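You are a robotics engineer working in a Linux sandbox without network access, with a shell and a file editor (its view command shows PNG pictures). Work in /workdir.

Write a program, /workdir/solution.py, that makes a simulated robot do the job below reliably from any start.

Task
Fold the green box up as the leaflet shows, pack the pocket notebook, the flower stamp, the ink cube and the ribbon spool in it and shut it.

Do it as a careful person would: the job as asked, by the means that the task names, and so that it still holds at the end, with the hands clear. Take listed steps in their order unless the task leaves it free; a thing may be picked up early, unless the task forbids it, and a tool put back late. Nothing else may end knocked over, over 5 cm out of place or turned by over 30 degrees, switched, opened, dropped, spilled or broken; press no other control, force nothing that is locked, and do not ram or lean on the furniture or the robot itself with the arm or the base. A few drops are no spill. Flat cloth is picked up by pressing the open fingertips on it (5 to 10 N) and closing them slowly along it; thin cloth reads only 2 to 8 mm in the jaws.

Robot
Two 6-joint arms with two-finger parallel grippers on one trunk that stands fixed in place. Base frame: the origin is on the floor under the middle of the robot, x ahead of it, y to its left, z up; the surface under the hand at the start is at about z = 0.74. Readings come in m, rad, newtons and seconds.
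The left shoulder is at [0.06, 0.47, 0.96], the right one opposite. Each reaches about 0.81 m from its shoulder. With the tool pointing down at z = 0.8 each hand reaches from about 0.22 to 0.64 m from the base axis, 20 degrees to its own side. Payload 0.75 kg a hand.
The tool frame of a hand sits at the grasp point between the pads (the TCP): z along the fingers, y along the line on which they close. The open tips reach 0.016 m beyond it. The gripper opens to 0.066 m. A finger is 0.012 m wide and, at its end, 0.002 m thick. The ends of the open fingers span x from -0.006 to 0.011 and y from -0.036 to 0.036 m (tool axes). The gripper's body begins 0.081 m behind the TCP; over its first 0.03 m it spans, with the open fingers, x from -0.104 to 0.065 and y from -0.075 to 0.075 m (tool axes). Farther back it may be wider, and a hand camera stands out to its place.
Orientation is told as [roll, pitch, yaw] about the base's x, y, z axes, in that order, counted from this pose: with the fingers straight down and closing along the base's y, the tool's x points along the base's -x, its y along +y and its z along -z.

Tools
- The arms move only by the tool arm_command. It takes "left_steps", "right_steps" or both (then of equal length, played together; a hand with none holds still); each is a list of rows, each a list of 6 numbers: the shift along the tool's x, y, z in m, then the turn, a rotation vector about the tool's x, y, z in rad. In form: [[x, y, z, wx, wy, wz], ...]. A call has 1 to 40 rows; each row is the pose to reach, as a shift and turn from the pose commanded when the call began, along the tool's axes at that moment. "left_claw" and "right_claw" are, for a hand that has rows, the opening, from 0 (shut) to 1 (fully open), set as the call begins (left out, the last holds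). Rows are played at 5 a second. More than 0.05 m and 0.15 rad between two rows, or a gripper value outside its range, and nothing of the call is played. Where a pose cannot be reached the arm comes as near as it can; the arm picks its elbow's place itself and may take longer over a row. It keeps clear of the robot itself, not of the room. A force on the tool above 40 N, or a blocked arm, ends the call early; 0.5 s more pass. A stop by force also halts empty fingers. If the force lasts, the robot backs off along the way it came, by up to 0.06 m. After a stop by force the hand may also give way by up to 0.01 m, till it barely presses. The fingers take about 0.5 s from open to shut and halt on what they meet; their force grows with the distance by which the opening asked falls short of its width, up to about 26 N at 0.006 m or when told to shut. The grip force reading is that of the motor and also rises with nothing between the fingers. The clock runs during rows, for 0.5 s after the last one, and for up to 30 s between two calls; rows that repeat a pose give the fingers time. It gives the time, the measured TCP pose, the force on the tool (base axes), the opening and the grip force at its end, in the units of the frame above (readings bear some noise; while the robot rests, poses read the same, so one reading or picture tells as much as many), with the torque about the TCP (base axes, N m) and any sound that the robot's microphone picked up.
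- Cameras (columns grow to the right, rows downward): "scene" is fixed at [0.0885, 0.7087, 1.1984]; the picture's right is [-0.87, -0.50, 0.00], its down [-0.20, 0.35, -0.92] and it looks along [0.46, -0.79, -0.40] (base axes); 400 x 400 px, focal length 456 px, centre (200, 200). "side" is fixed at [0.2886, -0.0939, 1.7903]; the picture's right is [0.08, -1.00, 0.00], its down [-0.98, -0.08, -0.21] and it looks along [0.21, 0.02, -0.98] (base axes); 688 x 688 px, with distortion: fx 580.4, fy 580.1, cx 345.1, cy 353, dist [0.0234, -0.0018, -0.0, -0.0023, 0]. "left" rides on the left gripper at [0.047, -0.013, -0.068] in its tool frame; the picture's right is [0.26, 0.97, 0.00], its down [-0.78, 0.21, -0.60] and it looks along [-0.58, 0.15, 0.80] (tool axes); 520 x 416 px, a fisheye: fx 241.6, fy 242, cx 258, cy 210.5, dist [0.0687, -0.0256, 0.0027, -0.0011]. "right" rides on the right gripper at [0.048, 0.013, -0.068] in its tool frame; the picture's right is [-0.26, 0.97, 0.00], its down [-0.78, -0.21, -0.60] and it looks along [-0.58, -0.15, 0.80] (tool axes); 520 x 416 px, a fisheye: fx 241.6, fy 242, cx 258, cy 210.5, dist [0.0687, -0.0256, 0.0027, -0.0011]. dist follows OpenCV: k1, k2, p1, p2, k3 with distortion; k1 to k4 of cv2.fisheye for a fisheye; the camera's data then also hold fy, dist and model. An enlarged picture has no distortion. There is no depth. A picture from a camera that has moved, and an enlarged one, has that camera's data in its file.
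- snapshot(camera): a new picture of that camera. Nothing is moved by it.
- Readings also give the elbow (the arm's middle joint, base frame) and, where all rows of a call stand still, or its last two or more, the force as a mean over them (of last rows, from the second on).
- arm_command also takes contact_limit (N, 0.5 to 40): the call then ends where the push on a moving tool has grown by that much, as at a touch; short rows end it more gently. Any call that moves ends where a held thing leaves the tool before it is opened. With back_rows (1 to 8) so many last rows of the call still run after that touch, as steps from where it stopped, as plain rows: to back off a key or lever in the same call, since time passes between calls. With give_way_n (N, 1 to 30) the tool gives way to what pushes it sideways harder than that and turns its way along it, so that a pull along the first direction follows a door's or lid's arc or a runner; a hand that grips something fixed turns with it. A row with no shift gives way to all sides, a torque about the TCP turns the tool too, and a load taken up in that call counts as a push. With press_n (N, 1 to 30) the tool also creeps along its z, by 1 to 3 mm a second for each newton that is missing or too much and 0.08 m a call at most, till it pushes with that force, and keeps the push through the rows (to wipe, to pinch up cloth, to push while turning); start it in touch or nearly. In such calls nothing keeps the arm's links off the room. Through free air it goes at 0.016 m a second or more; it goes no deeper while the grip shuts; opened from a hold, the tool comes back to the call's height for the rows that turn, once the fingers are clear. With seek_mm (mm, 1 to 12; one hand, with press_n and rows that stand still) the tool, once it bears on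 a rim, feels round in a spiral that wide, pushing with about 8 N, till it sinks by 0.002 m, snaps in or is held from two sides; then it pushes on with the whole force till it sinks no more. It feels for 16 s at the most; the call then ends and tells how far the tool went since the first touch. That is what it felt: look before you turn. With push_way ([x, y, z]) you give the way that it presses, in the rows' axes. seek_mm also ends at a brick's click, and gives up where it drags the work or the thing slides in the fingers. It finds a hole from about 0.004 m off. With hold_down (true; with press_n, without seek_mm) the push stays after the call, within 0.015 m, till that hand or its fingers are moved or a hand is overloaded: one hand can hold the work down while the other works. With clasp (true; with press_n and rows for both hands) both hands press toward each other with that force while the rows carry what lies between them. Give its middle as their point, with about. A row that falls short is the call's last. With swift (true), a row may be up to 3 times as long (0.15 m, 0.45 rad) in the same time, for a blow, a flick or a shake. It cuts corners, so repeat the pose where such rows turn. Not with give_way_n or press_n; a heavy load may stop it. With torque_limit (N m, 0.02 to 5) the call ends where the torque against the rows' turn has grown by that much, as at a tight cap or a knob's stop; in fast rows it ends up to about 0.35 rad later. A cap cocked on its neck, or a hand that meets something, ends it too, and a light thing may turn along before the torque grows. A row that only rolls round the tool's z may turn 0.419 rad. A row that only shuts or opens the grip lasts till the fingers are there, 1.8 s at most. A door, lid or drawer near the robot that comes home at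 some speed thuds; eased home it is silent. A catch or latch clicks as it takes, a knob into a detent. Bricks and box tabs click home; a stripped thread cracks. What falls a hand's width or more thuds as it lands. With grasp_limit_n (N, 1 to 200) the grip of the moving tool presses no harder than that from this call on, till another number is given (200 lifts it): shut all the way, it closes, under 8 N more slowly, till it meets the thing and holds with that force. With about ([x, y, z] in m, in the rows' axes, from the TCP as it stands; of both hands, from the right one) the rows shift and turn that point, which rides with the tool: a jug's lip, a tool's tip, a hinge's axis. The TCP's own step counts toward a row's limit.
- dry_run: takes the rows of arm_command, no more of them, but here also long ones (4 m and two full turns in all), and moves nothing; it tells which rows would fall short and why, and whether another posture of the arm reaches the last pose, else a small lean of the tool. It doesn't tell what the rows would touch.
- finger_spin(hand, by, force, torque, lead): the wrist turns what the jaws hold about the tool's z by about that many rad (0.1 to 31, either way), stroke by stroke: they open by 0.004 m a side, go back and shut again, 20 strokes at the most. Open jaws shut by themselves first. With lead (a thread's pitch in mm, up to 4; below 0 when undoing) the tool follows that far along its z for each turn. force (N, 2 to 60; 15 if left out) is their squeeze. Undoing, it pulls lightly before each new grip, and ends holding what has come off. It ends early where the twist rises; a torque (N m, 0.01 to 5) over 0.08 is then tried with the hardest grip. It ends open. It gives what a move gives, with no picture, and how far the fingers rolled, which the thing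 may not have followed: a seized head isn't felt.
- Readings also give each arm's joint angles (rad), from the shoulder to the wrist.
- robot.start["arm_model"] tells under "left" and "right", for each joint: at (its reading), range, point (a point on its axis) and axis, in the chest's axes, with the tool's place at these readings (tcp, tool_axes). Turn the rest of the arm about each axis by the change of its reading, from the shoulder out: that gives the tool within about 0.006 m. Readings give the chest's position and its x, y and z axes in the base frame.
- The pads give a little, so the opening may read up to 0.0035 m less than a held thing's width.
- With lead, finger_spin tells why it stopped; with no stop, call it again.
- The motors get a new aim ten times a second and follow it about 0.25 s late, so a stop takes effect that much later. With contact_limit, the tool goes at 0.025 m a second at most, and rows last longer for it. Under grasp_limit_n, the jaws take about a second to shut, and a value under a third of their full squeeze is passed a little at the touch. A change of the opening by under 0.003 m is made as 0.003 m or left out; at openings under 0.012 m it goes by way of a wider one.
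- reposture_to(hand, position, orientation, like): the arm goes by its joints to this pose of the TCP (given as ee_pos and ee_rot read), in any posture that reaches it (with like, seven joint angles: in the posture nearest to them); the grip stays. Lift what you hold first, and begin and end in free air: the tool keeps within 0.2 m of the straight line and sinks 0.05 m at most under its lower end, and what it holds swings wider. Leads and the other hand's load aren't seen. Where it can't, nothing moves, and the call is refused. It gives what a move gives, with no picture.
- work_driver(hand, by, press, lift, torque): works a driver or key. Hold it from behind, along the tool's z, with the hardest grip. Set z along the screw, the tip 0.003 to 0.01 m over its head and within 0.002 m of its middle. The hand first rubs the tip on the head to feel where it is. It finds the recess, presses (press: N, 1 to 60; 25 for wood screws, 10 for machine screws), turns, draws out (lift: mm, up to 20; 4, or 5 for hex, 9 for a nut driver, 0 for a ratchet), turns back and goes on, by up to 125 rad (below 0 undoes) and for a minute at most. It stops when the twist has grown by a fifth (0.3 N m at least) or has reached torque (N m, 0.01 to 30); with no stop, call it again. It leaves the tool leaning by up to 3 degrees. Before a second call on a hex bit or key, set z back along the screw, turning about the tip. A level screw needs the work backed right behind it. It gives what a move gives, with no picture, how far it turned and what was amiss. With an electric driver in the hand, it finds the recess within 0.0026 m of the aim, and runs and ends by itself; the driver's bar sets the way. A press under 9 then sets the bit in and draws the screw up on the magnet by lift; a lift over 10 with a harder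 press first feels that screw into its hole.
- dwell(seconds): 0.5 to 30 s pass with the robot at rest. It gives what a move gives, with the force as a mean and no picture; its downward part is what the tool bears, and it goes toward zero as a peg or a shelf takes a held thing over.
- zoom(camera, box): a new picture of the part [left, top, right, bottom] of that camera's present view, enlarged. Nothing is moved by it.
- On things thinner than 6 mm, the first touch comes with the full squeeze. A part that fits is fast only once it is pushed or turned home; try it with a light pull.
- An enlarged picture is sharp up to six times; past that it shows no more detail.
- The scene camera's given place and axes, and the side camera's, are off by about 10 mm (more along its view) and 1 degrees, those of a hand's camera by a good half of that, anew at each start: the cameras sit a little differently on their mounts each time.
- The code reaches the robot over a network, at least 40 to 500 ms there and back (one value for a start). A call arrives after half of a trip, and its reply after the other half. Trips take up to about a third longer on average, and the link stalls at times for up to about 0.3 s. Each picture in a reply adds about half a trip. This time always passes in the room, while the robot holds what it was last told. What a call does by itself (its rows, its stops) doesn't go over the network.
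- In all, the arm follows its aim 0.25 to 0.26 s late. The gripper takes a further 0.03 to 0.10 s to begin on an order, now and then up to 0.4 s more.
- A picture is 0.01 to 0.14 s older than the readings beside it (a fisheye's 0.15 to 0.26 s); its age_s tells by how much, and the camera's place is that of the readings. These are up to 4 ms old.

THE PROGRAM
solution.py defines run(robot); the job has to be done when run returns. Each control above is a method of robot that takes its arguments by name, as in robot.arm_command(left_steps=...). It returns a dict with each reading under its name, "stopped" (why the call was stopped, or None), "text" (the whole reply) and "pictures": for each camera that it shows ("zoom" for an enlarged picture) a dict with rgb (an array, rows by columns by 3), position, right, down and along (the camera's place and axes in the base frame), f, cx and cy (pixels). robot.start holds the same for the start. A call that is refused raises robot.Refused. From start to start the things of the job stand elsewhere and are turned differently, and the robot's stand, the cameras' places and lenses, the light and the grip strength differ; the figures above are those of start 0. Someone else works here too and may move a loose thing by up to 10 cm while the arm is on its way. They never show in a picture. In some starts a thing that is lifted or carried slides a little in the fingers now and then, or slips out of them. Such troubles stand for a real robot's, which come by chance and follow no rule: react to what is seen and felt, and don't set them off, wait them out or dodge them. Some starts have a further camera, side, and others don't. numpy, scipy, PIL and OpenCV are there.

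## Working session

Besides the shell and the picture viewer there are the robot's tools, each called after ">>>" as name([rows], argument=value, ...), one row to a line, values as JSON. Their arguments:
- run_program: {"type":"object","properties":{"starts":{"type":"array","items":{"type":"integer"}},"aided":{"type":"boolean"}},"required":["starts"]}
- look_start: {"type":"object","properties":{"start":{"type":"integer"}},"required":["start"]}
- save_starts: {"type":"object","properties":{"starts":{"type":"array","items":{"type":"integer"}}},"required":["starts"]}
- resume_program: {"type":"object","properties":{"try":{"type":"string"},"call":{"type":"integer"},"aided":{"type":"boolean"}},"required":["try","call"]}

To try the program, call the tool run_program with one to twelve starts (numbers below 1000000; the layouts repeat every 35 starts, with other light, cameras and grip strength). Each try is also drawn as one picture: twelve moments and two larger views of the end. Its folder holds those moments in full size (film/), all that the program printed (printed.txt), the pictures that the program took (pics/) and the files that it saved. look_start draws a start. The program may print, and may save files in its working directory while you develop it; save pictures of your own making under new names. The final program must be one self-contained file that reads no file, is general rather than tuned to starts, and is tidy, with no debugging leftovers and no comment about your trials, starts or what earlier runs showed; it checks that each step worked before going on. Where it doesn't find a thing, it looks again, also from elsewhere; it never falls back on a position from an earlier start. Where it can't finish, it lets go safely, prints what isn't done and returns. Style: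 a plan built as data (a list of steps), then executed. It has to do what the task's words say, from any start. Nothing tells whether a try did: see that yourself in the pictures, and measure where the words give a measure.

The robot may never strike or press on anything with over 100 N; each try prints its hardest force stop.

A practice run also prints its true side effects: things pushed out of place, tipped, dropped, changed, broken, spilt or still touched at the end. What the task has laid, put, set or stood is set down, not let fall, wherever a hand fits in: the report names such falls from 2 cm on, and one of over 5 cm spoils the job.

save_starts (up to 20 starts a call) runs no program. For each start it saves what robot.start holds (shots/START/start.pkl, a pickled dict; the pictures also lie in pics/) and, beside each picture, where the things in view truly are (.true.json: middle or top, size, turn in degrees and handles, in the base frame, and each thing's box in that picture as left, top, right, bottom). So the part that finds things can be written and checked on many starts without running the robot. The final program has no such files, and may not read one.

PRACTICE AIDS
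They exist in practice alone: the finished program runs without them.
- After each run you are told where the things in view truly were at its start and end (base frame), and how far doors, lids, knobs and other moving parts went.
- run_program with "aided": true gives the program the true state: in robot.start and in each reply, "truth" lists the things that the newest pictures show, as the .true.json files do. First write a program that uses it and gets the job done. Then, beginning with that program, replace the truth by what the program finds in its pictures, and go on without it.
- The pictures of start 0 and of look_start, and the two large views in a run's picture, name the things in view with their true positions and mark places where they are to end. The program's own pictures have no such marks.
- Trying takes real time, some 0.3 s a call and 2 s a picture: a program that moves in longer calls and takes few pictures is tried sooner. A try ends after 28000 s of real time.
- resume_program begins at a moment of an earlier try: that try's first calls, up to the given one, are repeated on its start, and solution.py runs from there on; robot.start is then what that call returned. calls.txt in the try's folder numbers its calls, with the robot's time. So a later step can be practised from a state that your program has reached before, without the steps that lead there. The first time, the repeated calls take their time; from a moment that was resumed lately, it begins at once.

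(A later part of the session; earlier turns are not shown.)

```bash
cd /workdir; cat src/b_box.py src/c_see.py
```

```text
# ---------------------------------------------------------------- the box

CARD = 3.0
Panel = namedtuple("Panel", "parent hinge outward outline")
Block = namedtuple("Block", "name frame low high")


def symmetric(*half):
    return [*half, *[(-x, y) for x, y in reversed(half)]]


def both_sides(name, parent, hinge, outward, outline):
    """A panel on the right of the blank and its mirror image on the left."""
    mirror = np.array([-1, 1])
    return {name.format("right"): Panel(parent.format("right"), hinge, outward, np.array(outline)),
            name.format("left"): Panel(parent.format("left"), hinge * mirror, outward * mirror,
                                       np.array(outline)[::-1] * mirror)}


def across(name, parent, y, *half):
    return {name: Panel(parent, (0, y), (0, np.sign(y)), np.array(symmetric(*half)))}


# Outlines and creases as they lie in the flat blank: origin in the middle of the base, y toward the lid.
PANELS = {
    "base": Panel(None, (0, 0), (0, 1), np.array(symmetric((86.5, -81.6), (86.5, 81.6)))),
    **both_sides("{} side", "base", (86.5, 0), (1, 0), [(86.5, -78.3), (133.5, -78.3), (133.5, 78.3), (86.5, 78.3)]),
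    **both_sides("{} front ear", "{} side", (110.8, -78.3), (0, -1),
                 [(89.8, -137.8), (121.3, -137.8), (131.8, -118), (131.8, -78.3), (89.8, -78.3)]),
    **both_sides("{} back ear", "{} side", (110.8, 78.3), (0, 1),
                 [(89.8, 78.3), (131.8, 78.3), (131.8, 113), (121.3, 132.5), (89.8, 132.5)]),
    **across("front wall", "base", -81.6, (88, -128.6), (88, -81.6)),
    **across("wall top", "front wall", -128.6, (83.5, -135.2), (83.5, -128.6)),
    **across("inner wall", "wall top", -135.2, (30, -180), (32, -182.8), (63, -182.8), (65, -180), (80.7, -180),
             (83.5, -135.2)),
    **across("back wall", "base", 81.6, (86.5, 81.6), (86.5, 128.6)),
    **across("lid", "back wall", 128.6, (82.1, 128.6), (82.1, 281.7)),
    **both_sides("{} lid wing", "lid", (82.1, 205), (1, 0),
                 [(82.1, 135), (89.5, 136.7), (97.3, 141.5), (105.4, 150.2), (113.5, 163), (121.3, 178),
                  (121.3, 260), (82.1, 275.3)]),
    **across("lid flap", "lid", 281.7, (77, 281.7), (65.7, 320.5)),
}
FRONT_WALLS, LID = ["front wall", "wall top", "inner wall"], ["back wall", "lid"]
CREASED = [name for name in PANELS if name != "base"]
# A crease's frame has x along the crease, y out along the unfolded panel and z out of the inner face.
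CREASE = {name: pose(np.r_[p.hinge, 0], np.stack([np.cross([*p.outward, 0], Z), [*p.outward, 0], Z], 1))
          for name, p in PANELS.items()}
OUTLINE = {name: carry(inverse(CREASE[name]), np.c_[p.outline, np.zeros(len(p.outline))]) for name, p in PANELS.items()}
LENGTH = {name: outline[:, 1].max() for name, outline in OUTLINE.items()}
BREADTH = {name: np.ptp(outline[:, 0]) for name, outline in OUTLINE.items()}


def full_height(name, spots, margin=12):
    """Those of the spots along a crease at which its panel has its whole length."""
    edge = OUTLINE[name][OUTLINE[name][:, 1] > LENGTH[name] - 1, 0]
    return [spot for spot in spots if edge.min() + margin <= spot <= edge.max() - margin]


class Box:
    """Where the box stands and how far each crease is folded."""

    def __init__(self, place):
        self.place = place
        self.angle = dict.fromkeys(PANELS, 0.0)

    def folded(self, angles):
        box = Box(self.place)
        box.angle = {**self.angle, **angles}
        return box

    def pressed(self):
        """The box as it is when a finger holds its lid down on the table."""
        return self.folded({"back wall": 0, "lid": 0})

    def moved(self, place):
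        box = Box(place)
        box.angle = dict(self.angle)
        return box

    def side(self):
        """1 if the lid lies to the robot's left, -1 if to its right."""
        return 1 if self.place[1, 1] > 0 else -1

    def crease(self, name):
        parent = PANELS[name].parent
        return self.place if parent is None else self.panel(parent) @ inverse(CREASE[parent]) @ CREASE[name]

    def panel(self, name):
        return self.crease(name) @ turn(0, self.angle[name])

    def blocks(self):
        return [Block(name, self.panel(name), outline.min(0) - Z * CARD / 2, outline.max(0) + Z * CARD / 2)
                for name, outline in OUTLINE.items()]


# ---------------------------------------------------------------- pictures

TABLE = 740.0
Edges = namedtuple("Edges", "owner points normals targets sigmas")


def blurred(image, sigma):
    return cv2.GaussianBlur(image.astype(np.float32), (0, 0), sigma)


def disc(radius):
    return cv2.getStructuringElement(cv2.MORPH_ELLIPSE, (2 * radius + 1, 2 * radius + 1))


def table_colour(picture):
    """The colour of the table round the largest green patch, as gains that average 1."""
    rgb = blurred(picture["rgb"], 1) + 6
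    green = (rgb[..., 1] > 1.2 * rgb[..., 0]) & (rgb[..., 1] > 1.08 * rgb[..., 2])
    count, labels, stats, _ = cv2.connectedComponentsWithStats(green.astype(np.uint8))
    if count < 2 or stats[1:, 4].max() < 300:
        return None
    patch = (labels == 1 + stats[1:, 4].argmax()).astype(np.uint8)
    ring = rgb[cv2.dilate(patch, disc(14)) > cv2.dilate(patch, disc(4))]
    ring = ring[ring[:, 1] > 1.25 * np.median(rgb[patch > 0, 1])]
    return np.median(ring / ring.mean(1, keepdims=True), 0) if len(ring) > 50 else None


class View:
    """A picture, balanced so that the table is grey, and the place of its camera."""

    def __init__(self, picture, place, white):
        self.place, self.model, self.dist = place, picture.get("model"), picture.get("dist")
        self.focal = np.array([picture["f"], picture.get("fy", picture["f"])])
        self.centre = np.array([picture["cx"], picture["cy"]]) - 0.5
        self.rgb = picture["rgb"] / np.float32(white)
        red, green, blue = np.moveaxis(self.rgb, -1, 0)
        self.green = green - red - 3 * np.maximum(blue - 1.1 * green, 0)
        light = blurred(green, 0.8)
        share = blurred(self.green, 0.8) / (light + 8)
        card = share > 0.17
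        dark = ~card & (light < (0.95 * np.percentile(light[card], 70) if card.sum() > 200 else 0))
        dark &= blurred(red - green, 0.8) < 0.08 * light + 4
        robot = cv2.morphologyEx(dark.astype(np.uint8), cv2.MORPH_OPEN, disc(3))
        self.known = 1 - cv2.dilate(robot, disc(2)).astype(np.float32)
        self.card = np.clip((share - 0.16) / 0.1, -1, 1) * self.known

    def coloured(self, hue, saturation):
        hues, saturations, values = np.moveaxis(cv2.cvtColor(blurred(self.rgb, 0.6), cv2.COLOR_RGB2HSV), -1, 0)
        return ((np.abs(wrap(hues - hue)) < 13) & (saturations > saturation) & (values > 25)).astype(np.float32)

    def grey(self):
        """1 where the picture has the table's colour, -1 where it shows something else, 0 on the robot."""
        saturations = cv2.cvtColor(blurred(self.rgb, 1.5) + 4, cv2.COLOR_RGB2HSV)[..., 1]
        return np.where(saturations < 0.075, 1, -1) * self.known

    def project(self, points):
        x, y, z = np.moveaxis(carry(inverse(self.place), points), -1, 0)
        if self.model == "fisheye":
            off = np.hypot(x, y) + 1e-9
            angle = np.minimum(np.arctan2(off, z), 1.5)
            scale = angle * np.polyval([*self.dist[::-1], 1], angle ** 2) / off
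            x, y = x * scale, y * scale
        else:
            x, y = x / np.maximum(z, 1e-3), y / np.maximum(z, 1e-3)
            if self.dist is not None:
                k1, k2, p1, p2, k3 = self.dist
                r2 = np.minimum(x * x + y * y, 2)
                scale = np.polyval([k3, k2, k1, 1], r2)
                x, y = (x * scale + 2 * p1 * x * y + p2 * (r2 + 2 * x * x),
                        y * scale + 2 * p2 * x * y + p1 * (r2 + 2 * y * y))
        return np.stack([x, y], -1) * self.focal + self.centre

    def sample(self, image, points):
        """The image's values where the points show; 0 for those out of the picture."""
        u, v = np.moveaxis(self.project(points), -1, 0)
        return map_coordinates(image, [v, u], order=1)

    def pixel(self, points):
        """The size of a pixel at the points."""
        return np.linalg.norm(points - self.place[:3, 3], axis=-1) / self.focal[0]


def grid(xs, ys, z):
    return np.stack(np.broadcast_arrays(xs[:, None], ys, z), -1).astype(float)


def search(views, points, weights, around, reach, swing, step=5.0, swing_step=3.0):
    """The pose on the table, near around, at which the weighted points show greenest, and its score."""
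    cells = np.ceil(np.array(reach) / step).astype(int)
    rim = int(np.linalg.norm(points[:, :2], axis=1).max() / step) + 2
    xs, ys = (around[i, 3] + step * np.arange(-cells[i] - rim, cells[i] + rim + 1) for i in (0, 1))
    heights, layer = np.unique(np.round(points[:, 2] / step), return_inverse=True)
    maps = [sum(view.sample(view.card, grid(xs, ys, around[2, 3] + step * height)) for view in views)
            for height in heights]
    best = -np.inf, None
    for yaw in heading(around) + np.arange(-swing, swing + 0.01, swing_step):
        corners = np.round(carry(turn(2, yaw), points)[:, :2] / step).astype(int) + rim
        scores = sum(weight * maps[k][i:i + 2 * cells[0] + 1, j:j + 2 * cells[1] + 1]
                     for (i, j), k, weight in zip(corners, layer, weights))
        i, j = np.unravel_index(scores.argmax(), scores.shape)
        if scores[i, j] > best[0]:
            best = scores[i, j], shift(xs[rim + i], ys[rim + j], around[2, 3]) @ turn(2, yaw)
    return best[1], best[0] / np.abs(weights).sum()


# ---------------------------------------------------------------- seeing the box

def sides(outline):
    return list(zip(outline, np.roll(outline, -1, 0)))


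def bounding_planes(name):
    """Normals, offsets and whether it is green, for each face of a panel. The cut edges are brown."""
    hull = cv2.convexHull(OUTLINE[name][:, :2].astype(np.float32))[:, 0]
    faces = [(0, 0, side, CARD / 2, 1) for side in (-1, 1)]
    for a, b in sides(hull):
        normal = unit(np.array([b[1] - a[1], a[0] - b[0]]))
        middle = carry(CREASE[name], [*(a + b) / 2, 0])
        joined = [n for n in CREASED if name in (n, PANELS[n].parent) and abs(carry(inverse(CREASE[n]), middle)[1]) < 0.1
                  and np.hypot(*(b - a)) < 1.4 * BREADTH[n] + 12]
        faces.append((*normal, 0, normal @ a, bool(joined)))
    return np.array(faces, np.float32)


def rim_points(name, gap=5):
    """Points along the outline of both faces of a panel, and the outline's direction there."""
    found = [(a + unit(b - a) * along + side * Z * CARD / 2, unit(b - a))
             for a, b in sides(OUTLINE[name]) for side in (-1, 1)
             for along in np.arange(3, np.linalg.norm(b - a) - 2.5, gap)]
    return np.moveaxis(np.array(found), 1, 0)


def face_points(name, gap=13):
    low, high = OUTLINE[name].min(0), OUTLINE[name].max(0)
    points = grid(*[np.linspace(low[i] + 2, high[i] - 2, int((high[i] - low[i]) / gap) + 2) for i in (0, 1)], 0)
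    points = points.reshape(-1, 3)
    return points[(points @ FACES[name][:, :3].T < FACES[name][:, 3]).all(1)]


FACES = {name: bounding_planes(name) for name in PANELS}
RIMS = {name: rim_points(name) for name in PANELS}
SPOTS = {name: face_points(name) for name in PANELS}
CARRIED = {name: [name] for name in PANELS}
for _name in reversed(CREASED):
    CARRIED[PANELS[_name].parent] += CARRIED[_name]


def cast(box, eye, points, names=PANELS):
    """For the rays from eye through the points: how far on each meets the box (1 at its point), and if on green."""
    rays = (points - eye).reshape(-1, 3).astype(np.float32)
    depth, green = np.full(len(rays), np.inf, np.float32), np.zeros(len(rays), np.float32)
    for name in names:
        T, faces = box.panel(name), FACES[name]
        normals = (faces[:, :3] @ T[:3, :3].T).astype(np.float32)
        slope = normals @ rays.T + np.float32(1e-9)
        reach = (faces[:, 3] - normals @ (eye - T[:3, 3])).astype(np.float32)[:, None] / slope
        entries = np.where(slope < 0, reach, 0)
        entry = entries.max(0)
        hit = np.flatnonzero((entry > 0) & (entry < np.minimum(depth, np.where(slope > 0, reach, np.inf).min(0))))
        depth[hit], green[hit] = entry[hit], faces[entries[:, hit].argmax(0), 4]
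    return depth.reshape(points.shape[:-1]), green.reshape(points.shape[:-1])


def match(view, image, known, points, normals, expected, step, least):
    """Finds where, along its normal, the image runs like expected(spots) near each point."""
    stride = step * view.pixel(points)
    spots = points[:, None] + np.arange(-14, 15)[:, None] * (stride[:, None] * normals)[:, None]
    pattern = gaussian_filter1d(expected(spots[:, 5:-5]), 1.6, axis=1, mode="nearest")[:, 3:-3]
    pattern = pattern - pattern.mean(1, keepdims=True)
    seen = sliding_window_view(view.sample(blurred(image, max(1.5 * step - 0.5, 0.3)), spots), 13, 1)
    clear = sliding_window_view(view.sample(known, spots), 13, 1).min(-1) > 0.5
    seen = seen - seen.mean(-1, keepdims=True)
    power, overlap = (pattern ** 2).sum(1)[:, None] + 1e-3, (seen * pattern[:, None]).sum(-1)
    likeness = overlap / np.sqrt(power * ((seen ** 2).sum(-1) + 1e-3))
    peaks = ((overlap >= np.maximum(np.roll(overlap, 1, 1), np.roll(overlap, -1, 1))) & clear & (likeness > 0.75)
             & (overlap > least * power))[:, 1:-1]
    best = 1 + (peaks * (overlap * likeness ** 2)[:, 1:-1] / (1 + (np.arange(-7, 8) / 7) ** 2)).argmax(1)
    before, at, after = (likeness[np.arange(len(points)), best + k] for k in (-1, 0, 1))
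    offset = best - 8 + np.clip((after - before) / np.maximum(4 * at - 2 * before - 2 * after, 1e-4), -1, 1)
    good = peaks.any(1) & (power[:, 0] > 0.25)
    return good, points + (offset * stride)[:, None] * normals, stride


def box_edges(view, box, step):
    """Measures in a view those edges of the box at which green should end; also names the panels of all it tried."""
    eye = view.place[:3, 3]
    owner = np.concatenate([[name] * RIMS[name].shape[1] for name in PANELS])
    points = np.concatenate([carry(box.panel(name), RIMS[name][0]) for name in PANELS])
    along = np.concatenate([RIMS[name][1] @ box.panel(name)[:3, :3].T for name in PANELS])
    normals = np.cross(unit(points - eye), along)
    keep = (np.linalg.norm(normals, axis=1) > 0.35) & (view.sample(view.known, points) > 0)
    owner, points, normals = owner[keep], points[keep], unit(normals[keep])
    depth, green = cast(box, eye, points[:, None] + np.array([-0.05, 0.05])[:, None] * normals[:, None])
    keep = (green[:, 0] != green[:, 1]) & (np.abs(depth.min(1) - 1) * np.linalg.norm(points - eye, axis=1) < 1.5)
    owner, points, normals = owner[keep], points[keep], normals[keep]
    if not len(points):
        return Edges(owner, points, normals, points, np.zeros(0)), owner
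    good, targets, stride = match(view, view.green, view.known, points, normals,
                                  lambda spots: cast(box, eye, spots)[1], step, 6)
< truncated 95 characters > owner


def camera_slopes(view, edges):
    """How each edge's miss grows with a nudge of the camera."""
    R = view.place[:3, :3]
    return -np.c_[edges.normals @ R, np.cross(edges.points - view.place[:3, 3], edges.normals) @ R]


def misses(edges):
    return ((edges.points - edges.targets) * edges.normals).sum(1)


def robust_step(slopes, miss, sigmas, moved, spreads):
    """The change that best removes the misses, held back by the spreads; also its information and the weights."""
    slopes, miss, change = slopes / sigmas[:, None], miss / sigmas, np.zeros(len(spreads))
    for tolerance in (8, 5, 3, 2, 1.4, 1, 1):
        weights = 1 / (1 + ((miss + slopes @ change) / tolerance) ** 2) ** 2
        information = slopes.T @ (slopes * weights[:, None]) / 3
        change = -np.linalg.solve(information + np.diag(spreads ** -2.0),
                                  slopes.T @ (weights * miss) / 3 + moved / spreads ** 2)
    return change, information, weights


def place_camera(view, given, measure, steps, spreads):
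    """Moves a view's camera till the edges that measure(step) finds fit; returns their information and number."""
    for step in steps:
        edges = measure(step)
        change, information, weights = robust_step(camera_slopes(view, edges), misses(edges), edges.sigmas,
                                                   apart(given, view.place), np.repeat(spreads, 3))
        view.place = view.place @ nudge(change)
    return information, weights.sum()


def place_on_blank(view, blank, reach, swing):
    """Corrects a view's camera by the flat blank."""
    seen, _ = search([view], *blank_pattern(), blank.place, (reach, reach), swing)
    given, view.place = view.place, blank.place @ inverse(seen) @ view.place
    return place_camera(view, given, lambda step: box_edges(view, blank, step)[0], (4, 3, 2, 1.2, 0.7, 0.7), (15, 0.05))


def blank_pattern(gap=14):
    """Points on and round the flat blank: 1 for green, -1 for not."""
    points = grid(np.arange(-161, 162, gap), np.arange(-210, 350, gap), CARD / 2).reshape(-1, 3)
    return points, 2 * cast(Box(np.eye(4)), 1e5 * Z, points)[1] - 1


def find_place(views, box, reach, swing):
    points = np.concatenate([carry(inverse(box.place) @ box.panel(name), SPOTS[name]) for name in PANELS])
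    box.place, _ = search(views, points, np.ones(len(points)), box.place, (reach, reach), swing, 4.0, 2.0)


def find_angles(views, box, ranges):
    """Sets a crease, and some of those beyond it, to the mix of angles that explains the green in the views best."""
    name = next(iter(ranges))
    boxes = [box.folded(dict(zip(ranges, angles))) for angles in itertools.product(*ranges.values())]
    corners = np.concatenate([carry(other.panel(n), OUTLINE[n]) for other in boxes for n in CARRIED[name]])
    middle, scores = corners.mean(0), np.zeros(len(boxes))
    for view in views:
        eye = view.place[:3, 3]
        if (middle - eye) @ view.place[:3, 2] < 40:
            continue
        flat = (corners - eye) * (np.linalg.norm(middle - eye) / ((corners - eye) @ unit(middle - eye)))[:, None]
        axes = np.linalg.svd(flat - flat.mean(0), full_matrices=False)[2]
        local = flat @ axes.T
        gap = max(1.3, np.sqrt(np.ptp(local[:, 0]) * np.ptp(local[:, 1]) / 9000))
        points = grid(*[np.arange(local[:, i].min() - 3, local[:, i].max() + 3, gap) for i in (0, 1)], local[0, 2])
        points = points.reshape(-1, 3)
        points = (points + gap * np.random.default_rng(0).uniform(-0.5, 0.5, points.shape) * [1, 1, 0]) @ axes + eye
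        card = view.sample(view.card, points)
        points, card = points[card != 0], card[card != 0]
        behind, green = cast(box, eye, points, [n for n in PANELS if n not in CARRIED[name]])
        for i, other in enumerate(boxes):
            depth, own = cast(other, eye, points, CARRIED[name])
            scores[i] += gap ** 2 * (np.where(depth < behind, own, green) @ card)
    box.angle = boxes[scores.argmax()].angle


def fit_box(views, box, spreads, steps=(2, 1.2, 0.7, 0.7)):
    """Fits place and angles to the edges; returns for each panel how many edge points fit and how many should."""
    prior = np.r_[15, 15, 5, [spreads.get(name, 1.5) for name in CREASED],
                  np.repeat([(0.4, 7e-4 + 2e-6 * np.linalg.norm((view.place - box.place)[:3, 3])) for view in views], 3)]
    moved, own, views = np.zeros(len(prior)), 3 + len(CREASED), [copy.copy(view) for view in views]
    for step in steps:
        found, tried = zip(*[box_edges(view, box, step) for view in views])
        edges = Edges(*map(np.concatenate, zip(*found)))
        turning = [np.cross(T[:3, axis], edges.points - T[:3, 3]) * np.isin(edges.owner, CARRIED[name])[:, None]
                   for T, axis, name in [(box.place, 2, "base")] + [(box.crease(n), 0, n) for n in CREASED]]
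        slopes = np.c_[edges.normals[:, :2], np.radians((np.array(turning) * edges.normals).sum(-1)).T,
                       block_diag(*[camera_slopes(view, part) for view, part in zip(views, found)])]
        change, _, weights = robust_step(slopes, misses(edges), edges.sigmas, moved, prior)
        moved += change
        box.place = shift(*change[:2], 0) @ box.place @ turn(2, change[2])
        box.angle.update({name: box.angle[name] + d for name, d in zip(CREASED, change[3:own])})
        for view, d in zip(views, change[own:].reshape(-1, 6)):
            view.place = view.place @ nudge(d)
    tried = np.concatenate(tried)
    return {name: np.array([(weights[edges.owner == name] > 0.25).sum(), (tried == name).sum()]) for name in PANELS}


def explain(views, box, names, reach, chains=()):
    """Fits the box to the views, searching the named creases and first the chains of creases anew.

    Returns how many edge points fit, how many should, and the panels that do not fit.
    """
    find_place(views, box, reach, reach / 4)
    for ranges in chains * 2:
        find_angles(views, box, ranges)
        find_place(views, box, reach, reach / 4)
    for _ in range(3):
        fit_box(views, box, dict.fromkeys(names, 10), (3, 1.5))
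        for name in names + names[:-1]:
            find_angles(views, box, {name: np.arange(-70 if "ear" in name else -2, 126, 2.0)})
        tally = fit_box(views, box, dict.fromkeys(names, 6))
        unexplained = [name for name in CREASED if tally[name][1] > 30 and tally[name][0] < 0.25 * tally[name][1]]
        if set(unexplained) <= set(names):
            break
        names = [name for name in CREASED if name in names + unexplained]
    return *sum(tally.values()), unexplained


# ---------------------------------------------------------------- seeing the rest

# A thing looks alike when turned by its period; so many corners of its foot have its colour.
# Its slot is its place in the box, where the jaws hold it along the slot's x.
Kind = namedtuple("Kind", "size period corners hue saturation slot")
THINGS = {"pocket notebook": Kind(np.array([55, 85, 16]), 180, 2, 223, 0.36, shift(0, 37, CARD / 2) @ turn(2, 90)),
          "ribbon spool": Kind(np.array([46, 46, 18]), 15, 24, 256, 0.22, shift(0, -26, CARD / 2)),
          "flower stamp": Kind(np.array([38, 38, 20]), 90, 4, 25, 0.17, shift(50, -24, CARD / 2) @ turn(2, 90)),
          "ink cube": Kind(np.array([34, 34, 20]), 90, 4, -4, 0.28, shift(-51, -24, CARD / 2) @ turn(2, 90))}
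AREA = (130, 860), (-760, 760)
LEAFLET_LEAN = turn(1, 30)
# The leaflet's figures: to the left of its middle, up from its foot, half width and half height.
FIGURES = [(149, 51, 44, 30), (23, 52, 52, 35), (-128, 48, 35, 35),
           *[(y, up, 46, 22) for y in (149, 50, -50, -152) for up in (137, 223)]]


def ring(count):
    angles = np.arange(count) * 360 / count
    return np.c_[cos(angles), sin(angles)]


def find_leaflet(views):
    """The leaning leaflet as a block, found by its green figures; None if no view shows it."""
    spots = [((0, y + size * wide * a, up + size * high * b), weight * high / 35)
             for y, up, wide, high in FIGURES for size, weight in ((0.55, 1), (1.35, -1)) for a, b in ring(8)]
    points, weights = map(np.array, zip(*spots))
    foot, score = search(views, carry(LEAFLET_LEAN, points), weights, shift(620, 0, TABLE), (220, 520), 36, 6.0)
    if score > 0.35:
        return Block("leaflet", foot @ LEAFLET_LEAN, np.array([-4, -216, 0]), np.array([150, 216, 315]))


def find_table(views, gap=5):
    """The corners of the part of the table's top that the views show."""
    points = grid(*[np.arange(*span, gap) for span in AREA], TABLE)
    votes = sum(view.sample(view.grey(), points) for view in views)
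    top = cv2.morphologyEx((votes > 0.5).astype(np.uint8), cv2.MORPH_OPEN, disc(2))
    _, labels, stats, _ = cv2.connectedComponentsWithStats(top)
    top = (top > 0) & (stats[labels, 4] * gap ** 2 > 15000)
    if not top.any():
        raise Trouble("the table is not in view")
    return cv2.convexHull(points[top][:, :2].astype(np.float32))[:, 0].astype(float)


def inset(corners, points):
    """How far the points lie inside a convex outline whose corners run anticlockwise."""
    along = unit(np.roll(corners, -1, 0) - corners)
    inward = np.c_[-along[:, 1], along[:, 0]]
    return (points[..., :2] @ inward.T - (corners * inward).sum(1)).min(-1)


def footprint(name):
    kind = THINGS[name]
    return (ring(24) if kind.corners > 4 else np.array([(1, -1), (1, 1), (-1, 1), (-1, -1)])) * kind.size[:2] / 2


def thing_block(name, place):
    size = THINGS[name].size
    return Block(name, place, size * [-0.5, -0.5, 0], size * [0.5, 0.5, 1])


def find_thing(view, name, table, area=AREA, gap=2.0):
    """The patch of a thing's colour that best has its shape: the doubt in mm, and its place."""
    kind, eye, ways = THINGS[name], view.place[:3, 3], ring(36)
    points = grid(*[np.arange(*span, gap) for span in area], TABLE + kind.size[2])
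    mask = view.sample(view.coloured(kind.hue, kind.saturation), points) > 0.5
    mask[mask] = inset(table, points[mask]) > 3
    yaws = np.radians(np.arange(0, 360, 1.5))
    top = footprint(name) @ np.swapaxes(about(2, yaws)[:, :2, :2], 1, 2)
    best = np.inf, None
    for outline in cv2.findContours(mask.astype(np.uint8), cv2.RETR_EXTERNAL, cv2.CHAIN_APPROX_SIMPLE)[0]:
        rim = points[outline[:, 0, 1], outline[:, 0, 0]]
        if cv2.contourArea(cv2.convexHull(outline)) * gap ** 2 < 0.5 * kind.size[0] * kind.size[1]:
            continue
        foot = (top + (eye[:2] - rim[:, :2].mean(0) - top) * kind.size[2] / (eye[2] - TABLE))[:, :kind.corners]
        beyond = (rim[:, :2] @ ways.T).max(0) - (np.concatenate([top, foot], 1) @ ways.T).max(1)
        centres = 2 * beyond @ ways / len(ways)
        rest = beyond - centres @ ways.T - np.clip(beyond.mean(1, keepdims=True), -2.5, 1)
        doubts = np.sqrt((rest ** 2).mean(1)) + view.pixel(rim[0]) / 2
        i = doubts.argmin()
        if doubts[i] < best[0]:
            best = doubts[i], pose(np.r_[centres[i], TABLE], about(2, yaws[i]))
    return best


# ---------------------------------------------------------------- calibrating

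def finger_edges(view, image, width, step):
    """Measures the outline of the dark fingers in a view whose place is given in the tool's frame."""
    points, along, inside = [], [], []
    for side in (-1, 1):
        inner, outer = np.array([-1.25, width / 2, 16]), np.array([8.3, width / 2 + 2.7, 16])
        for start, way, lengths in ((inner, X, np.linspace(2.4, 7.2, 5)),
                                    (inner, np.array([-0.35, 0.095, -1]), np.linspace(2, 50, 16)),
                                    (outer, np.array([0.215, 0.398, -1]), np.linspace(2, 30, 12))):
            points += [(start + length * way) * [1, side, 1] for length in lengths]
            along += [way * [1, side, 1]] * len(lengths)
            inside += [np.array([2, side * (width / 2 + 4), 0])] * len(lengths)
    points = np.array(points)
    normals = unit(np.cross(points - view.place[:3, 3], along))
    normals *= np.sign(((points - inside) * normals).sum(1))[:, None]
    bright = np.tile(np.clip(np.arange(-9, 10) + 0.5, 0, 1), (len(points), 1))
    good, targets, stride = match(view, image, np.ones_like(image), points, normals, lambda spots: bright, step, 25)
    return Edges(None, points[good], normals[good], targets[good], stride[good] + 0.1)


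def whitening(information, floor):
    """The matrix that turns a miss of a measured pose into standard deviations."""
    doubt = np.linalg.inv(information + np.diag(np.repeat([100, 0.3], 3) ** -2.0)) + np.diag(np.repeat(floor, 3) ** 2)
    return np.linalg.cholesky(np.linalg.inv(doubt)).T


def see_fingers(hand, views):
    """The place of a hand's camera by its fingers, and the whitening of that."""
    view = copy.copy(views[0])
    view.place, image = hand.given_mount, np.percentile([v.rgb[..., 1] for v in views], 75, axis=0)
    information, count = place_camera(view, view.place, lambda step: finger_edges(view, image, hand.width, step),
                                      (4, 4, 3, 2, 1.2, 0.7, 0.7), (4, 0.01))
    if count < 25:
        raise Trouble(f"the {hand.name} camera does not show its fingers")
    return view.place, whitening(information, (0.15, 0.001))


def fit_arms(hands, blank, sightings, fingers):
    """Fits the joints' offsets, the shoulders, the cameras' mounts and the blank's place to where the cameras were.

    A sighting is a hand, its posture, its camera's pose in the blank's frame and the whitening of that.
    Returns each sighting's miss in standard deviations.
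    """
    first = blank.place
    spreads = np.r_[40, 40, 6, np.tile([0.04] * 6 + [6] * 3 + [0.01, 0.01, 1e-4] + [4] * 3 + [0.01] * 3, 2)]

    def errors(scaled):
        x = scaled * spreads
        blank.place = shift(*x[:2], 0) @ first @ turn(2, x[2])
        for hand, own in zip(hands, x[3:].reshape(2, 18)):
            hand.offsets, hand.mount = own[:6], hand.given_mount @ nudge(own[12:])
            hand.base = pose(hand.shoulder) @ nudge(own[6:12]) @ pose(-hand.shoulder)
        return np.array([white @ apart(blank.place @ seen, hand.camera(q)) for hand, q, seen, white in sightings]
                        + [white @ apart(seen, hand.mount) for hand, (seen, white) in zip(hands, fingers)])

    scaled, weights = np.zeros(len(spreads)), np.ones(len(sightings) + 2)
    for tolerance in (30, 10, 5, 3, 3):
        miss = errors(scaled)
        slopes = np.stack([(errors(scaled + 1e-3 * e) - miss) / 1e-3 for e in np.eye(len(scaled))], -1)
        for _ in range(4):
            weighted = (slopes * weights[:, None, None]).reshape(-1, len(scaled))
            change = -np.linalg.solve(weighted.T @ slopes.reshape(-1, len(scaled)) + np.eye(len(scaled)),
                                      weighted.T @ miss.ravel() + scaled)
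            weights = 1 / (1 + ((miss + slopes @ change) ** 2).mean(1) / tolerance ** 2) ** 2
        scaled += change
    return np.sqrt((errors(scaled) ** 2).mean(1))[:-2]
```

```bash
cd /workdir; cat src/d_plan.py src/e_watch.py
```

```text
# ---------------------------------------------------------------- choosing postures and paths

TRUNK = [Block("platform", np.eye(4), np.array([-500, -700, 0]), np.array([190, 700, 835])),
         *[Block("shoulder", shift(60, y, 960), np.array([-60, -60, -125]), np.array([60, 60, 45])) for y in (-470, 470)]]
LEANS = (-25, -15, -8, 0, 8, 15, 25)
Choice = namedtuple("Choice", "score hand options postures")


def finger_shape():
    back = np.repeat(np.arange(0, 60, 1.0), 8)
    across_share, outer = np.resize(np.linspace(0, 1, 4), len(back)), np.resize([0] * 4 + [1] * 4, len(back))
    return np.stack([(1 - across_share) * (-4.75 - 0.35 * back) + across_share * (4.8 + 0.215 * back),
                     np.where(outer, 2.7 + 0.398 * back, 0.095 * back), -back], 1)


FINGER = finger_shape()
SHUT_FINGERS = np.r_[FINGER, FINGER * [1, -1, 1]]


def jaws(crease, along, lean, flip):
    """Poses whose jaws close across a crease: the inner fingertip out from and above it, the hand rolled inward."""
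    def at(out, up, roll=0, width=0):
        return (crease @ shift(along, out, up) @ turn(0, roll) @ turn(1, lean)
                @ shift(-4.8 * np.sign(lean), width / 2, 0) @ turn(0, 180) @ turn(2, 180 * flip))
    return at


def leaning(hand, place, lean, spin, bearing=0):
    """A downward pose at place whose fingers point away from the shoulder by lean."""
    d = place - hand.shoulder
    return pose(place) @ turn(2, np.degrees(np.arctan2(d[1], d[0])) + bearing) @ turn(1, -lean) @ DOWN @ turn(2, spin)


def touching(panel, name, along, out, axes, face=-1):
    """The pose in which shut fingers just touch a panel's outer face (or its inner one: face 1)."""
    T = pose(carry(panel, [along, out, 0]), axes[:3, :3])
    points = carry(inverse(panel) @ T, SHUT_FINGERS)
    over = (np.abs(points[:, 0]) < BREADTH[name] / 2) & (points[:, 1] < LENGTH[name])
    return pose(face * panel[:3, 2] * ((-face * points[over, 2]).max() + CARD / 2)) @ T


def block_gap(block, centres, radii):
    local = carry(inverse(block.frame), centres)
    return (np.linalg.norm(local - np.clip(local, block.low, block.high), axis=-1) - radii).min(-1)


def ball_gap(a, b):
    (pa, ra), (pb, rb) = a, b
    square = (pa * pa).sum(-1)[..., None] + (pb * pb).sum(-1)[..., None, :] - 2 * pa @ np.swapaxes(pb, -1, -2)
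    return (np.sqrt(np.maximum(square, 0)) - ra[:, None] - rb).min(axis=(-1, -2))


class Planner(Rig):
    """Keeps the arms off the room, the work and each other."""

    def __init__(self, robot):
        super().__init__(robot)
        self.table, self.box, self.leaflet, self.things = None, None, None, {}
        self.worst, self.ignored = 1.0, set()

    def obstacles(self, boxes=None):
        boxes = filter(None, [self.box]) if boxes is None else boxes
        return [*TRUNK, *filter(None, [self.leaflet]), *[block for box in boxes for block in box.blocks()],
                *[thing_block(name, place) for name, place in self.things.items() if name not in self.ignored]]

    def clearance(self, hand, q, width, touch=None, boxes=None, other=True):
        """The free room round the hand in each posture. The fingers may touch the table and what touch names."""
        centres, radii = hand.balls(q, width)
        fingers, body = (centres[..., :FINGERS, :], radii[:FINGERS]), (centres[..., FINGERS:, :], radii[FINGERS:])
        low = (centres, radii) if touch is None else body
        room = (low[0][..., 2] - low[1]).min(-1) - TABLE
        for block in self.obstacles(boxes):
            room = np.minimum(room, block_gap(block, *body) + 8 * (block.name in PANELS))
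            if touch is None:
                room = np.minimum(room, block_gap(block, *fingers))
            elif block.name not in touch:
                room = np.minimum(room, 2 * block_gap(block, *fingers) + 4 + 12 * (block.name in PANELS))
        if other:
            second = self.other(hand)
            room = np.minimum(room, ball_gap((centres, radii), second.balls(second.goal, second.width)))
        return room

    def choices(self, hands, path, width, touch, cost=None, boxes=None, stages=None, other=True, room=20, **options):
        """Rates path(hand, **options) for every mix of the options; the best comes first.

        All poses of the path are held against the boxes, or each against its own of the stages.
        """
        mixes = [dict(zip(options, values)) for values in itertools.product(*options.values())]
        found = []
        for hand in hands if mixes else ():
            q = hand.solve(np.array([path(hand, **mix) for mix in mixes]))
            margin = hand.margin(q)
            fit = np.flatnonzero(margin > 0)
            if not len(fit):
                continue
            if stages:
                rooms = np.min([self.clearance(hand, q[fit, k], width, touch, [box], other)
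                                for k, box in enumerate(stages)], 0)
            else:
                rooms = self.clearance(hand, q[fit], width, touch, boxes, other).min(-1)
            found += [Choice(min(margin[i] / 0.2, free / room, 1) - (cost(**mixes[i]) if cost else 0),
                             hand, mixes[i], q[i]) for i, free in zip(fit, rooms) if free > 0]
        if not found:
            raise Trouble("no posture reaches the work")
        return sorted(found, key=lambda choice: -choice.score)

    def choose(self, choices):
        self.worst = min(self.worst, choices[0].score)
        return choices[0]

    def route(self, hand, q, width):
        """A path by the joints to posture q, lifted as far as it has to be."""
        lift = np.array([0, -1, 0, 0, 1, 0])

        def above(posture, height):
            steps = posture + np.arange(0, 0.9, 0.02)[:, None] * lift
            steps = np.clip(steps, LOW + 0.03, HIGH - 0.03)
            return steps[np.argmin(np.abs(hand.at(steps)[:, 2, 3] - height))]

        def rows(*stops):
            return np.concatenate([np.linspace(a, b, int(np.abs((b - a) * [1.2, 1.2, 1, 1, 1, 0.7]).max() / 0.08) + 2)[1:]
                                   for a, b in zip(stops, stops[1:])])

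        routes = [rows(hand.goal, q)]
        for between, height in itertools.product(([], [self.rest(hand)]), (90, 130, 180, 240, 300)):
            routes.append(rows(hand.goal, *[above(p, TABLE + height) for p in (hand.goal, *between, q)], q))
        ends = self.clearance(hand, np.array([hand.goal, q]), width)
        lacks = []
        for postures in routes:
            gone = [np.linalg.norm(hand.at(postures)[:, :3, 3] - hand.at(end)[:3, 3], axis=1) for end in (hand.goal, q)]
            wanted = np.minimum(25, np.minimum(ends[0] + 0.15 * gone[0], ends[1] + 0.15 * gone[1]) - 2)
            room = self.clearance(hand, postures, width)
            lacks.append((wanted - room).max() if (room > np.minimum(3, wanted - 3)).all() else np.inf)
            if lacks[-1] <= 0:
                break
        if min(lacks) == np.inf:
            raise Trouble(f"no free way for the {hand.name} hand")
        return list(routes[np.argmin(lacks)])

    def travel(self, hand, T, width=None):
        q = hand.solve(T) if np.ndim(T) == 2 else T
        hand.trim = np.zeros(6)
        self.play({hand: self.route(hand, q, max(hand.width, width or 0))}, {hand: np.zeros(3)},
                  None if width is None else {hand: width})

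    @staticmethod
    def rest(hand):
        return np.array([-0.25, -0.25, 1.6, 0, 1.5, 0])

    def park(self, *hands):
        for hand in hands or self.hands:
            if np.abs(hand.goal - self.rest(hand)).max() > 0.02:
                self.travel(hand, self.rest(hand))
                self.anchor(hand)


# ---------------------------------------------------------------- looking

CHAINS = ({"back wall": range(0, 91, 15), "lid": (0, 15, 35, 55, 72, 90)},
          {"front wall": (0, 25, 50, 70, 90), "wall top": (0, 40, 77), "inner wall": (0, 30, 60, 80, 103)})


def gaze(hand, target, distance, lean, bearing=0, spin=0):
    """The pose from which the hand's camera has the target in the part of its picture that the fingers leave free."""
    sight = hand.mount[:3, 3] - TIP + distance * np.array([-sin(10), 0, cos(10)])
    return leaning(hand, target, lean, spin, bearing) @ pose(-sight)


def spread_out(choices, start, count):
    """So many postures that differ as much as they can, in a short round from start."""
    postures = np.array([choice.postures[0] for choice in choices])
    chosen = [postures[0]]
    while len(chosen) < min(count, len(postures)):
        gaps = np.linalg.norm((postures[:, None] - chosen) * [3, 3, 2, 1, 1.5, 0.5], axis=-1)
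        chosen.append(postures[gaps.min(1).argmax()])
    while chosen:
        start = chosen.pop(int(np.abs(np.array(chosen) - start).max(1).argmin()))
        yield start


class Watcher(Planner):
    """Finds out with the cameras where everything is."""

    def __init__(self, robot):
        super().__init__(robot)
        self.cameras = robot.start["pictures"]
        self.white, self.corrections, self.calibrated = {}, {}, False

    def correction(self, camera):
        """What leads from a camera's given pose to its true one."""
        if camera in self.corrections:
            return self.corrections[camera]
        hand = getattr(self, camera)
        return hand.camera(hand.read) @ inverse(hand.reading @ hand.given_mount)

    def picture(self, camera, points=None):
        """A new picture, enlarged on the points if there are any."""
        if points is None:
            return self.call("snapshot", camera=camera)["pictures"][camera]
        whole = self.cameras[camera]
        if camera in self.corrections:
            place = self.corrections[camera] @ camera_pose(whole)
        else:
            place = getattr(self, camera).camera(getattr(self, camera).read)
        size = np.array(whole["rgb"].shape[1::-1])
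        spots = np.clip(View(whole, place, np.ones(3)).project(points), 0, size)
        half = size / 2 * np.clip((np.ptp(spots, axis=0) / size).max() + 0.06, 0.25, 1)
        middle = np.clip((spots.min(0) + spots.max(0)) / 2, half, size - half)
        box = np.r_[middle - half, middle + half].round().astype(int).tolist()
        return self.call("zoom", camera=camera, box=box)["pictures"]["zoom"]

    def view(self, camera, points=None, picture=None):
        picture = picture or self.picture(camera, points)
        if self.white.get(camera) is None:
            self.white[camera] = table_colour(picture)
        white = np.array([1.13, 1.04, 0.83]) if self.white[camera] is None else self.white[camera]
        return View(picture, self.correction(camera) @ camera_pose(picture), white)

    def hand_view(self, hand):
        """A view from a hand, with the posture that its picture tells."""
        picture = self.picture(hand.name)
        return hand, hand.solve_as_read(camera_pose(picture) @ inverse(hand.given_mount)), self.view(hand.name, None, picture)

    def visit(self, hand, q):
        self.travel(hand, q, OPEN)
        self.wait(0.5)

    def lookout(self, hand, target, lean=25, distance=280):
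        """Takes a hand to where its camera has a good view of the target."""
        def path(hand, far, slant, bearing):
            return [gaze(hand, target, far, slant, bearing)]

        boxes = [self.box, self.box.folded({"back wall": 85, "lid": 5})][:1 + (self.box.angle["back wall"] > 20)]
        way = self.choices([hand], path, OPEN, None,
                           lambda far, slant, bearing: (far - distance) / 300 + abs(slant - lean) / 80 + abs(bearing) / 150,
                           boxes, room=45, far=distance + np.array([0, 50, 110]), slant=(0, 12, 25, 38, 50),
                           bearing=(-50, -25, 0, 25, 50))[0]
        self.visit(hand, way.postures[0])

    def find_blank(self, views):
        """Takes that guess at the blank's place whose edges the views bear out best."""
        guesses = [search([view], *blank_pattern(), shift(400, 0, TABLE + CARD / 2), (220, 380), 180, 10.0, 6.0)[0]
                   for view in views]
        counts = [sum(place_on_blank(copy.copy(view), Box(guess), 110, 12)[1] for view in views) for guess in guesses]
        if max(counts) < 220:
            raise Trouble("the flat box is not in view")
        self.box = Box(guesses[np.argmax(counts)])

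    def calibrate(self, shots):
        """Fits the arms to pictures of the flat blank; returns those that agree."""
        fingers = [see_fingers(hand, [view for owner, _, view in shots if owner is hand]) for hand in self.hands]
        for reach, swing in ((110, 12), (20, 0)):
            sightings, used = [], []
            for hand, q, view in shots:
                view.place = hand.camera(q)
                information, count = place_on_blank(view, self.box, reach, swing)
                if count > 60:
                    sightings.append((hand, q, inverse(self.box.place) @ view.place, whitening(information, (0.3, 0.001))))
                    used.append((hand, q, view))
            off = fit_arms(self.hands, self.box, sightings, fingers)
        for hand, q, view in shots:
            view.place = hand.camera(q)
        return [shot for shot, miss in zip(used, off) if miss < 2.5]

    def place_fixed_cameras(self):
        """Corrects the fixed cameras by the flat blank; those that show too little of it are left out."""
        corners, views = carry(self.box.place, blank_pattern(40)[0]), []
        for camera in list(self.corrections):
            view = self.view(camera, corners)
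            given = view.place
            _, count = place_on_blank(view, self.box, 110, 12)
            if count > 110:
                self.corrections[camera] = view.place @ inverse(given) @ self.corrections[camera]
                views.append(self.view(camera))
            else:
                del self.corrections[camera]
        return views

    def survey(self):
        """Finds the blank, the leaflet and the table, and learns how the arms and cameras truly lie."""
        self.calibrated, self.box = False, None
        self.corrections = {name: np.eye(4) for name in self.cameras if name not in ("left", "right")}
        for hand in self.hands:
            self.anchor(hand)
        for hand in self.hands:
            hand.offsets, hand.base, hand.mount = np.zeros(6), np.eye(4), hand.given_mount
            self.park(hand)
        fixed = [self.view(camera) for camera in self.corrections]
        for hand in self.hands:
            self.visit(hand, hand.solve(gaze(hand, np.array([390, -60 * hand.sign, TABLE]), 440, 10)))
        shots = [self.hand_view(hand) for hand in self.hands]
        self.find_blank(fixed + [view for *_, view in shots])
        self.calibrate(shots)
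        for view in fixed:
            place_on_blank(view, self.box, 110, 12)
        self.leaflet = find_leaflet(fixed + [view for *_, view in shots])
        if self.leaflet is None:
            raise Trouble("the leaflet is not in view")

        def path(hand, along, far, lean, bearing, spin):
            target = carry(self.box.place, [0, along, 0])
            return [gaze(hand, np.maximum(target, [300, -1e3, 0]), far, lean, bearing, spin)]

        for hand in self.hands:
            self.park(self.other(hand))
            ways = self.choices([hand], path, OPEN, None, room=70, along=(0, 130), far=(250, 330), lean=(0, 20, 40),
                                bearing=(-75, 0, 75), spin=range(0, 360, 45))
            for q in spread_out([way for way in ways if way.score > 0.8] or ways[:20], hand.goal, 9):
                self.visit(hand, q)
                shots.append(self.hand_view(hand))
        self.park()
        shots = self.calibrate(shots)
        if min(sum(owner is hand for owner, _, _ in shots) for hand in self.hands) < 7:
            raise Trouble("the pictures of the flat box do not agree")
        views = self.place_fixed_cameras() + [view for *_, view in shots]
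        self.leaflet, self.table = find_leaflet(views) or self.leaflet, find_table(views)
        self.note_things(views, THINGS)
        self.calibrated = True

    def note_things(self, views, names, area=AREA, gap=2.5, slack=0):
        """Takes each thing's place from its best view, if it has moved by more than slack; returns those not seen."""
        missing = []
        for name in names:
            doubt, place = min((find_thing(view, name, self.table, area, gap) for view in views), key=lambda found: found[0])
            if doubt > 4.5:
                missing.append(name)
            elif name not in self.things or np.linalg.norm((place - self.things[name])[:2, 3]) > slack:
                self.things[name] = place if THINGS[name].corners <= 4 else pose(place[:3, 3], self.box.place[:3, :3])
        return missing

    def seek(self, names):
        """Looks for things from one place after another till all are seen."""
        names = self.note_things([self.view(camera) for camera in self.corrections], names)
        spots = [self.things[name][:3, 3] for name in names if name in self.things] + [self.box.place[:3, 3]]
        for spot in spots + [np.array([x, y, TABLE]) for y in (330, -330, 0) for x in (360, 560)]:
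            if not names:
                return
            hand = self.left if spot[1] > 0 else self.right
            self.park(self.other(hand))
            self.lookout(hand, spot, 5, 320)
            names = self.note_things([self.view(hand.name)], names)
        if names:
            raise Trouble(f"the {names[0]} is nowhere to be seen")

    def box_views(self, hands):
        corners = np.concatenate([carry(self.box.panel(name), OUTLINE[name]) for name in PANELS])
        return [self.view(hand.name) for hand in hands] + [self.view(camera, corners) for camera in self.corrections]

    def look(self, names=(), hands=None):
        """Sees where the box is and how the named creases stand; the hands first go where they see them well."""
        hands = self.hands if hands is None else hands
        names = list(names)
        target = np.mean([carry(self.box.crease(name), [0, 0, 0]) for name in names or ["base"]], 0)
        for hand in sorted(hands, key=lambda hand: hand.at(hand.goal)[2, 3]):
            self.lookout(hand, 0.6 * target + 0.4 * carry(self.box.place, [0, 205 * any("lid" in n for n in names), 20]))
        views = self.box_views(hands)
        self.read_box(views, names)
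        self.note_things(views, list(self.things), slack=9)

    def read_box(self, views, names, reach=130):
        """Fits the box to the views; where it fits badly, also with the front and the lid in any other state."""
        box = self.box.folded({})
        fitting, expected, unexplained = explain(views, box, names, reach)
        if unexplained or fitting < 0.55 * expected:
            other = self.box.folded({})
            fit = explain(views, other, [name for name in CREASED if name in names + FRONT_WALLS + LID], 130, CHAINS)
            if fit[0] - 0.3 * fit[1] > 1.1 * (fitting - 0.3 * expected) + 20:
                box, (fitting, expected, _) = other, fit
        if fitting < 0.35 * expected + 20:
            raise Trouble("the box does not look as it should")
        self.box = box

    def check_box(self, hand):
        """Makes sure, from where the hand is, that the box has not been moved."""
        views, box = self.box_views([hand]), copy.deepcopy(self.box)
        fitting, expected = sum(fit_box(views, box, {}, (2, 1.2, 0.7)).values())
        if fitting < 0.4 * expected - 10 or np.abs(apart(self.box.place, box.place) / np.repeat([5, 0.04], 3)).max() > 1:
            raise Trouble("the box has been moved")
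```

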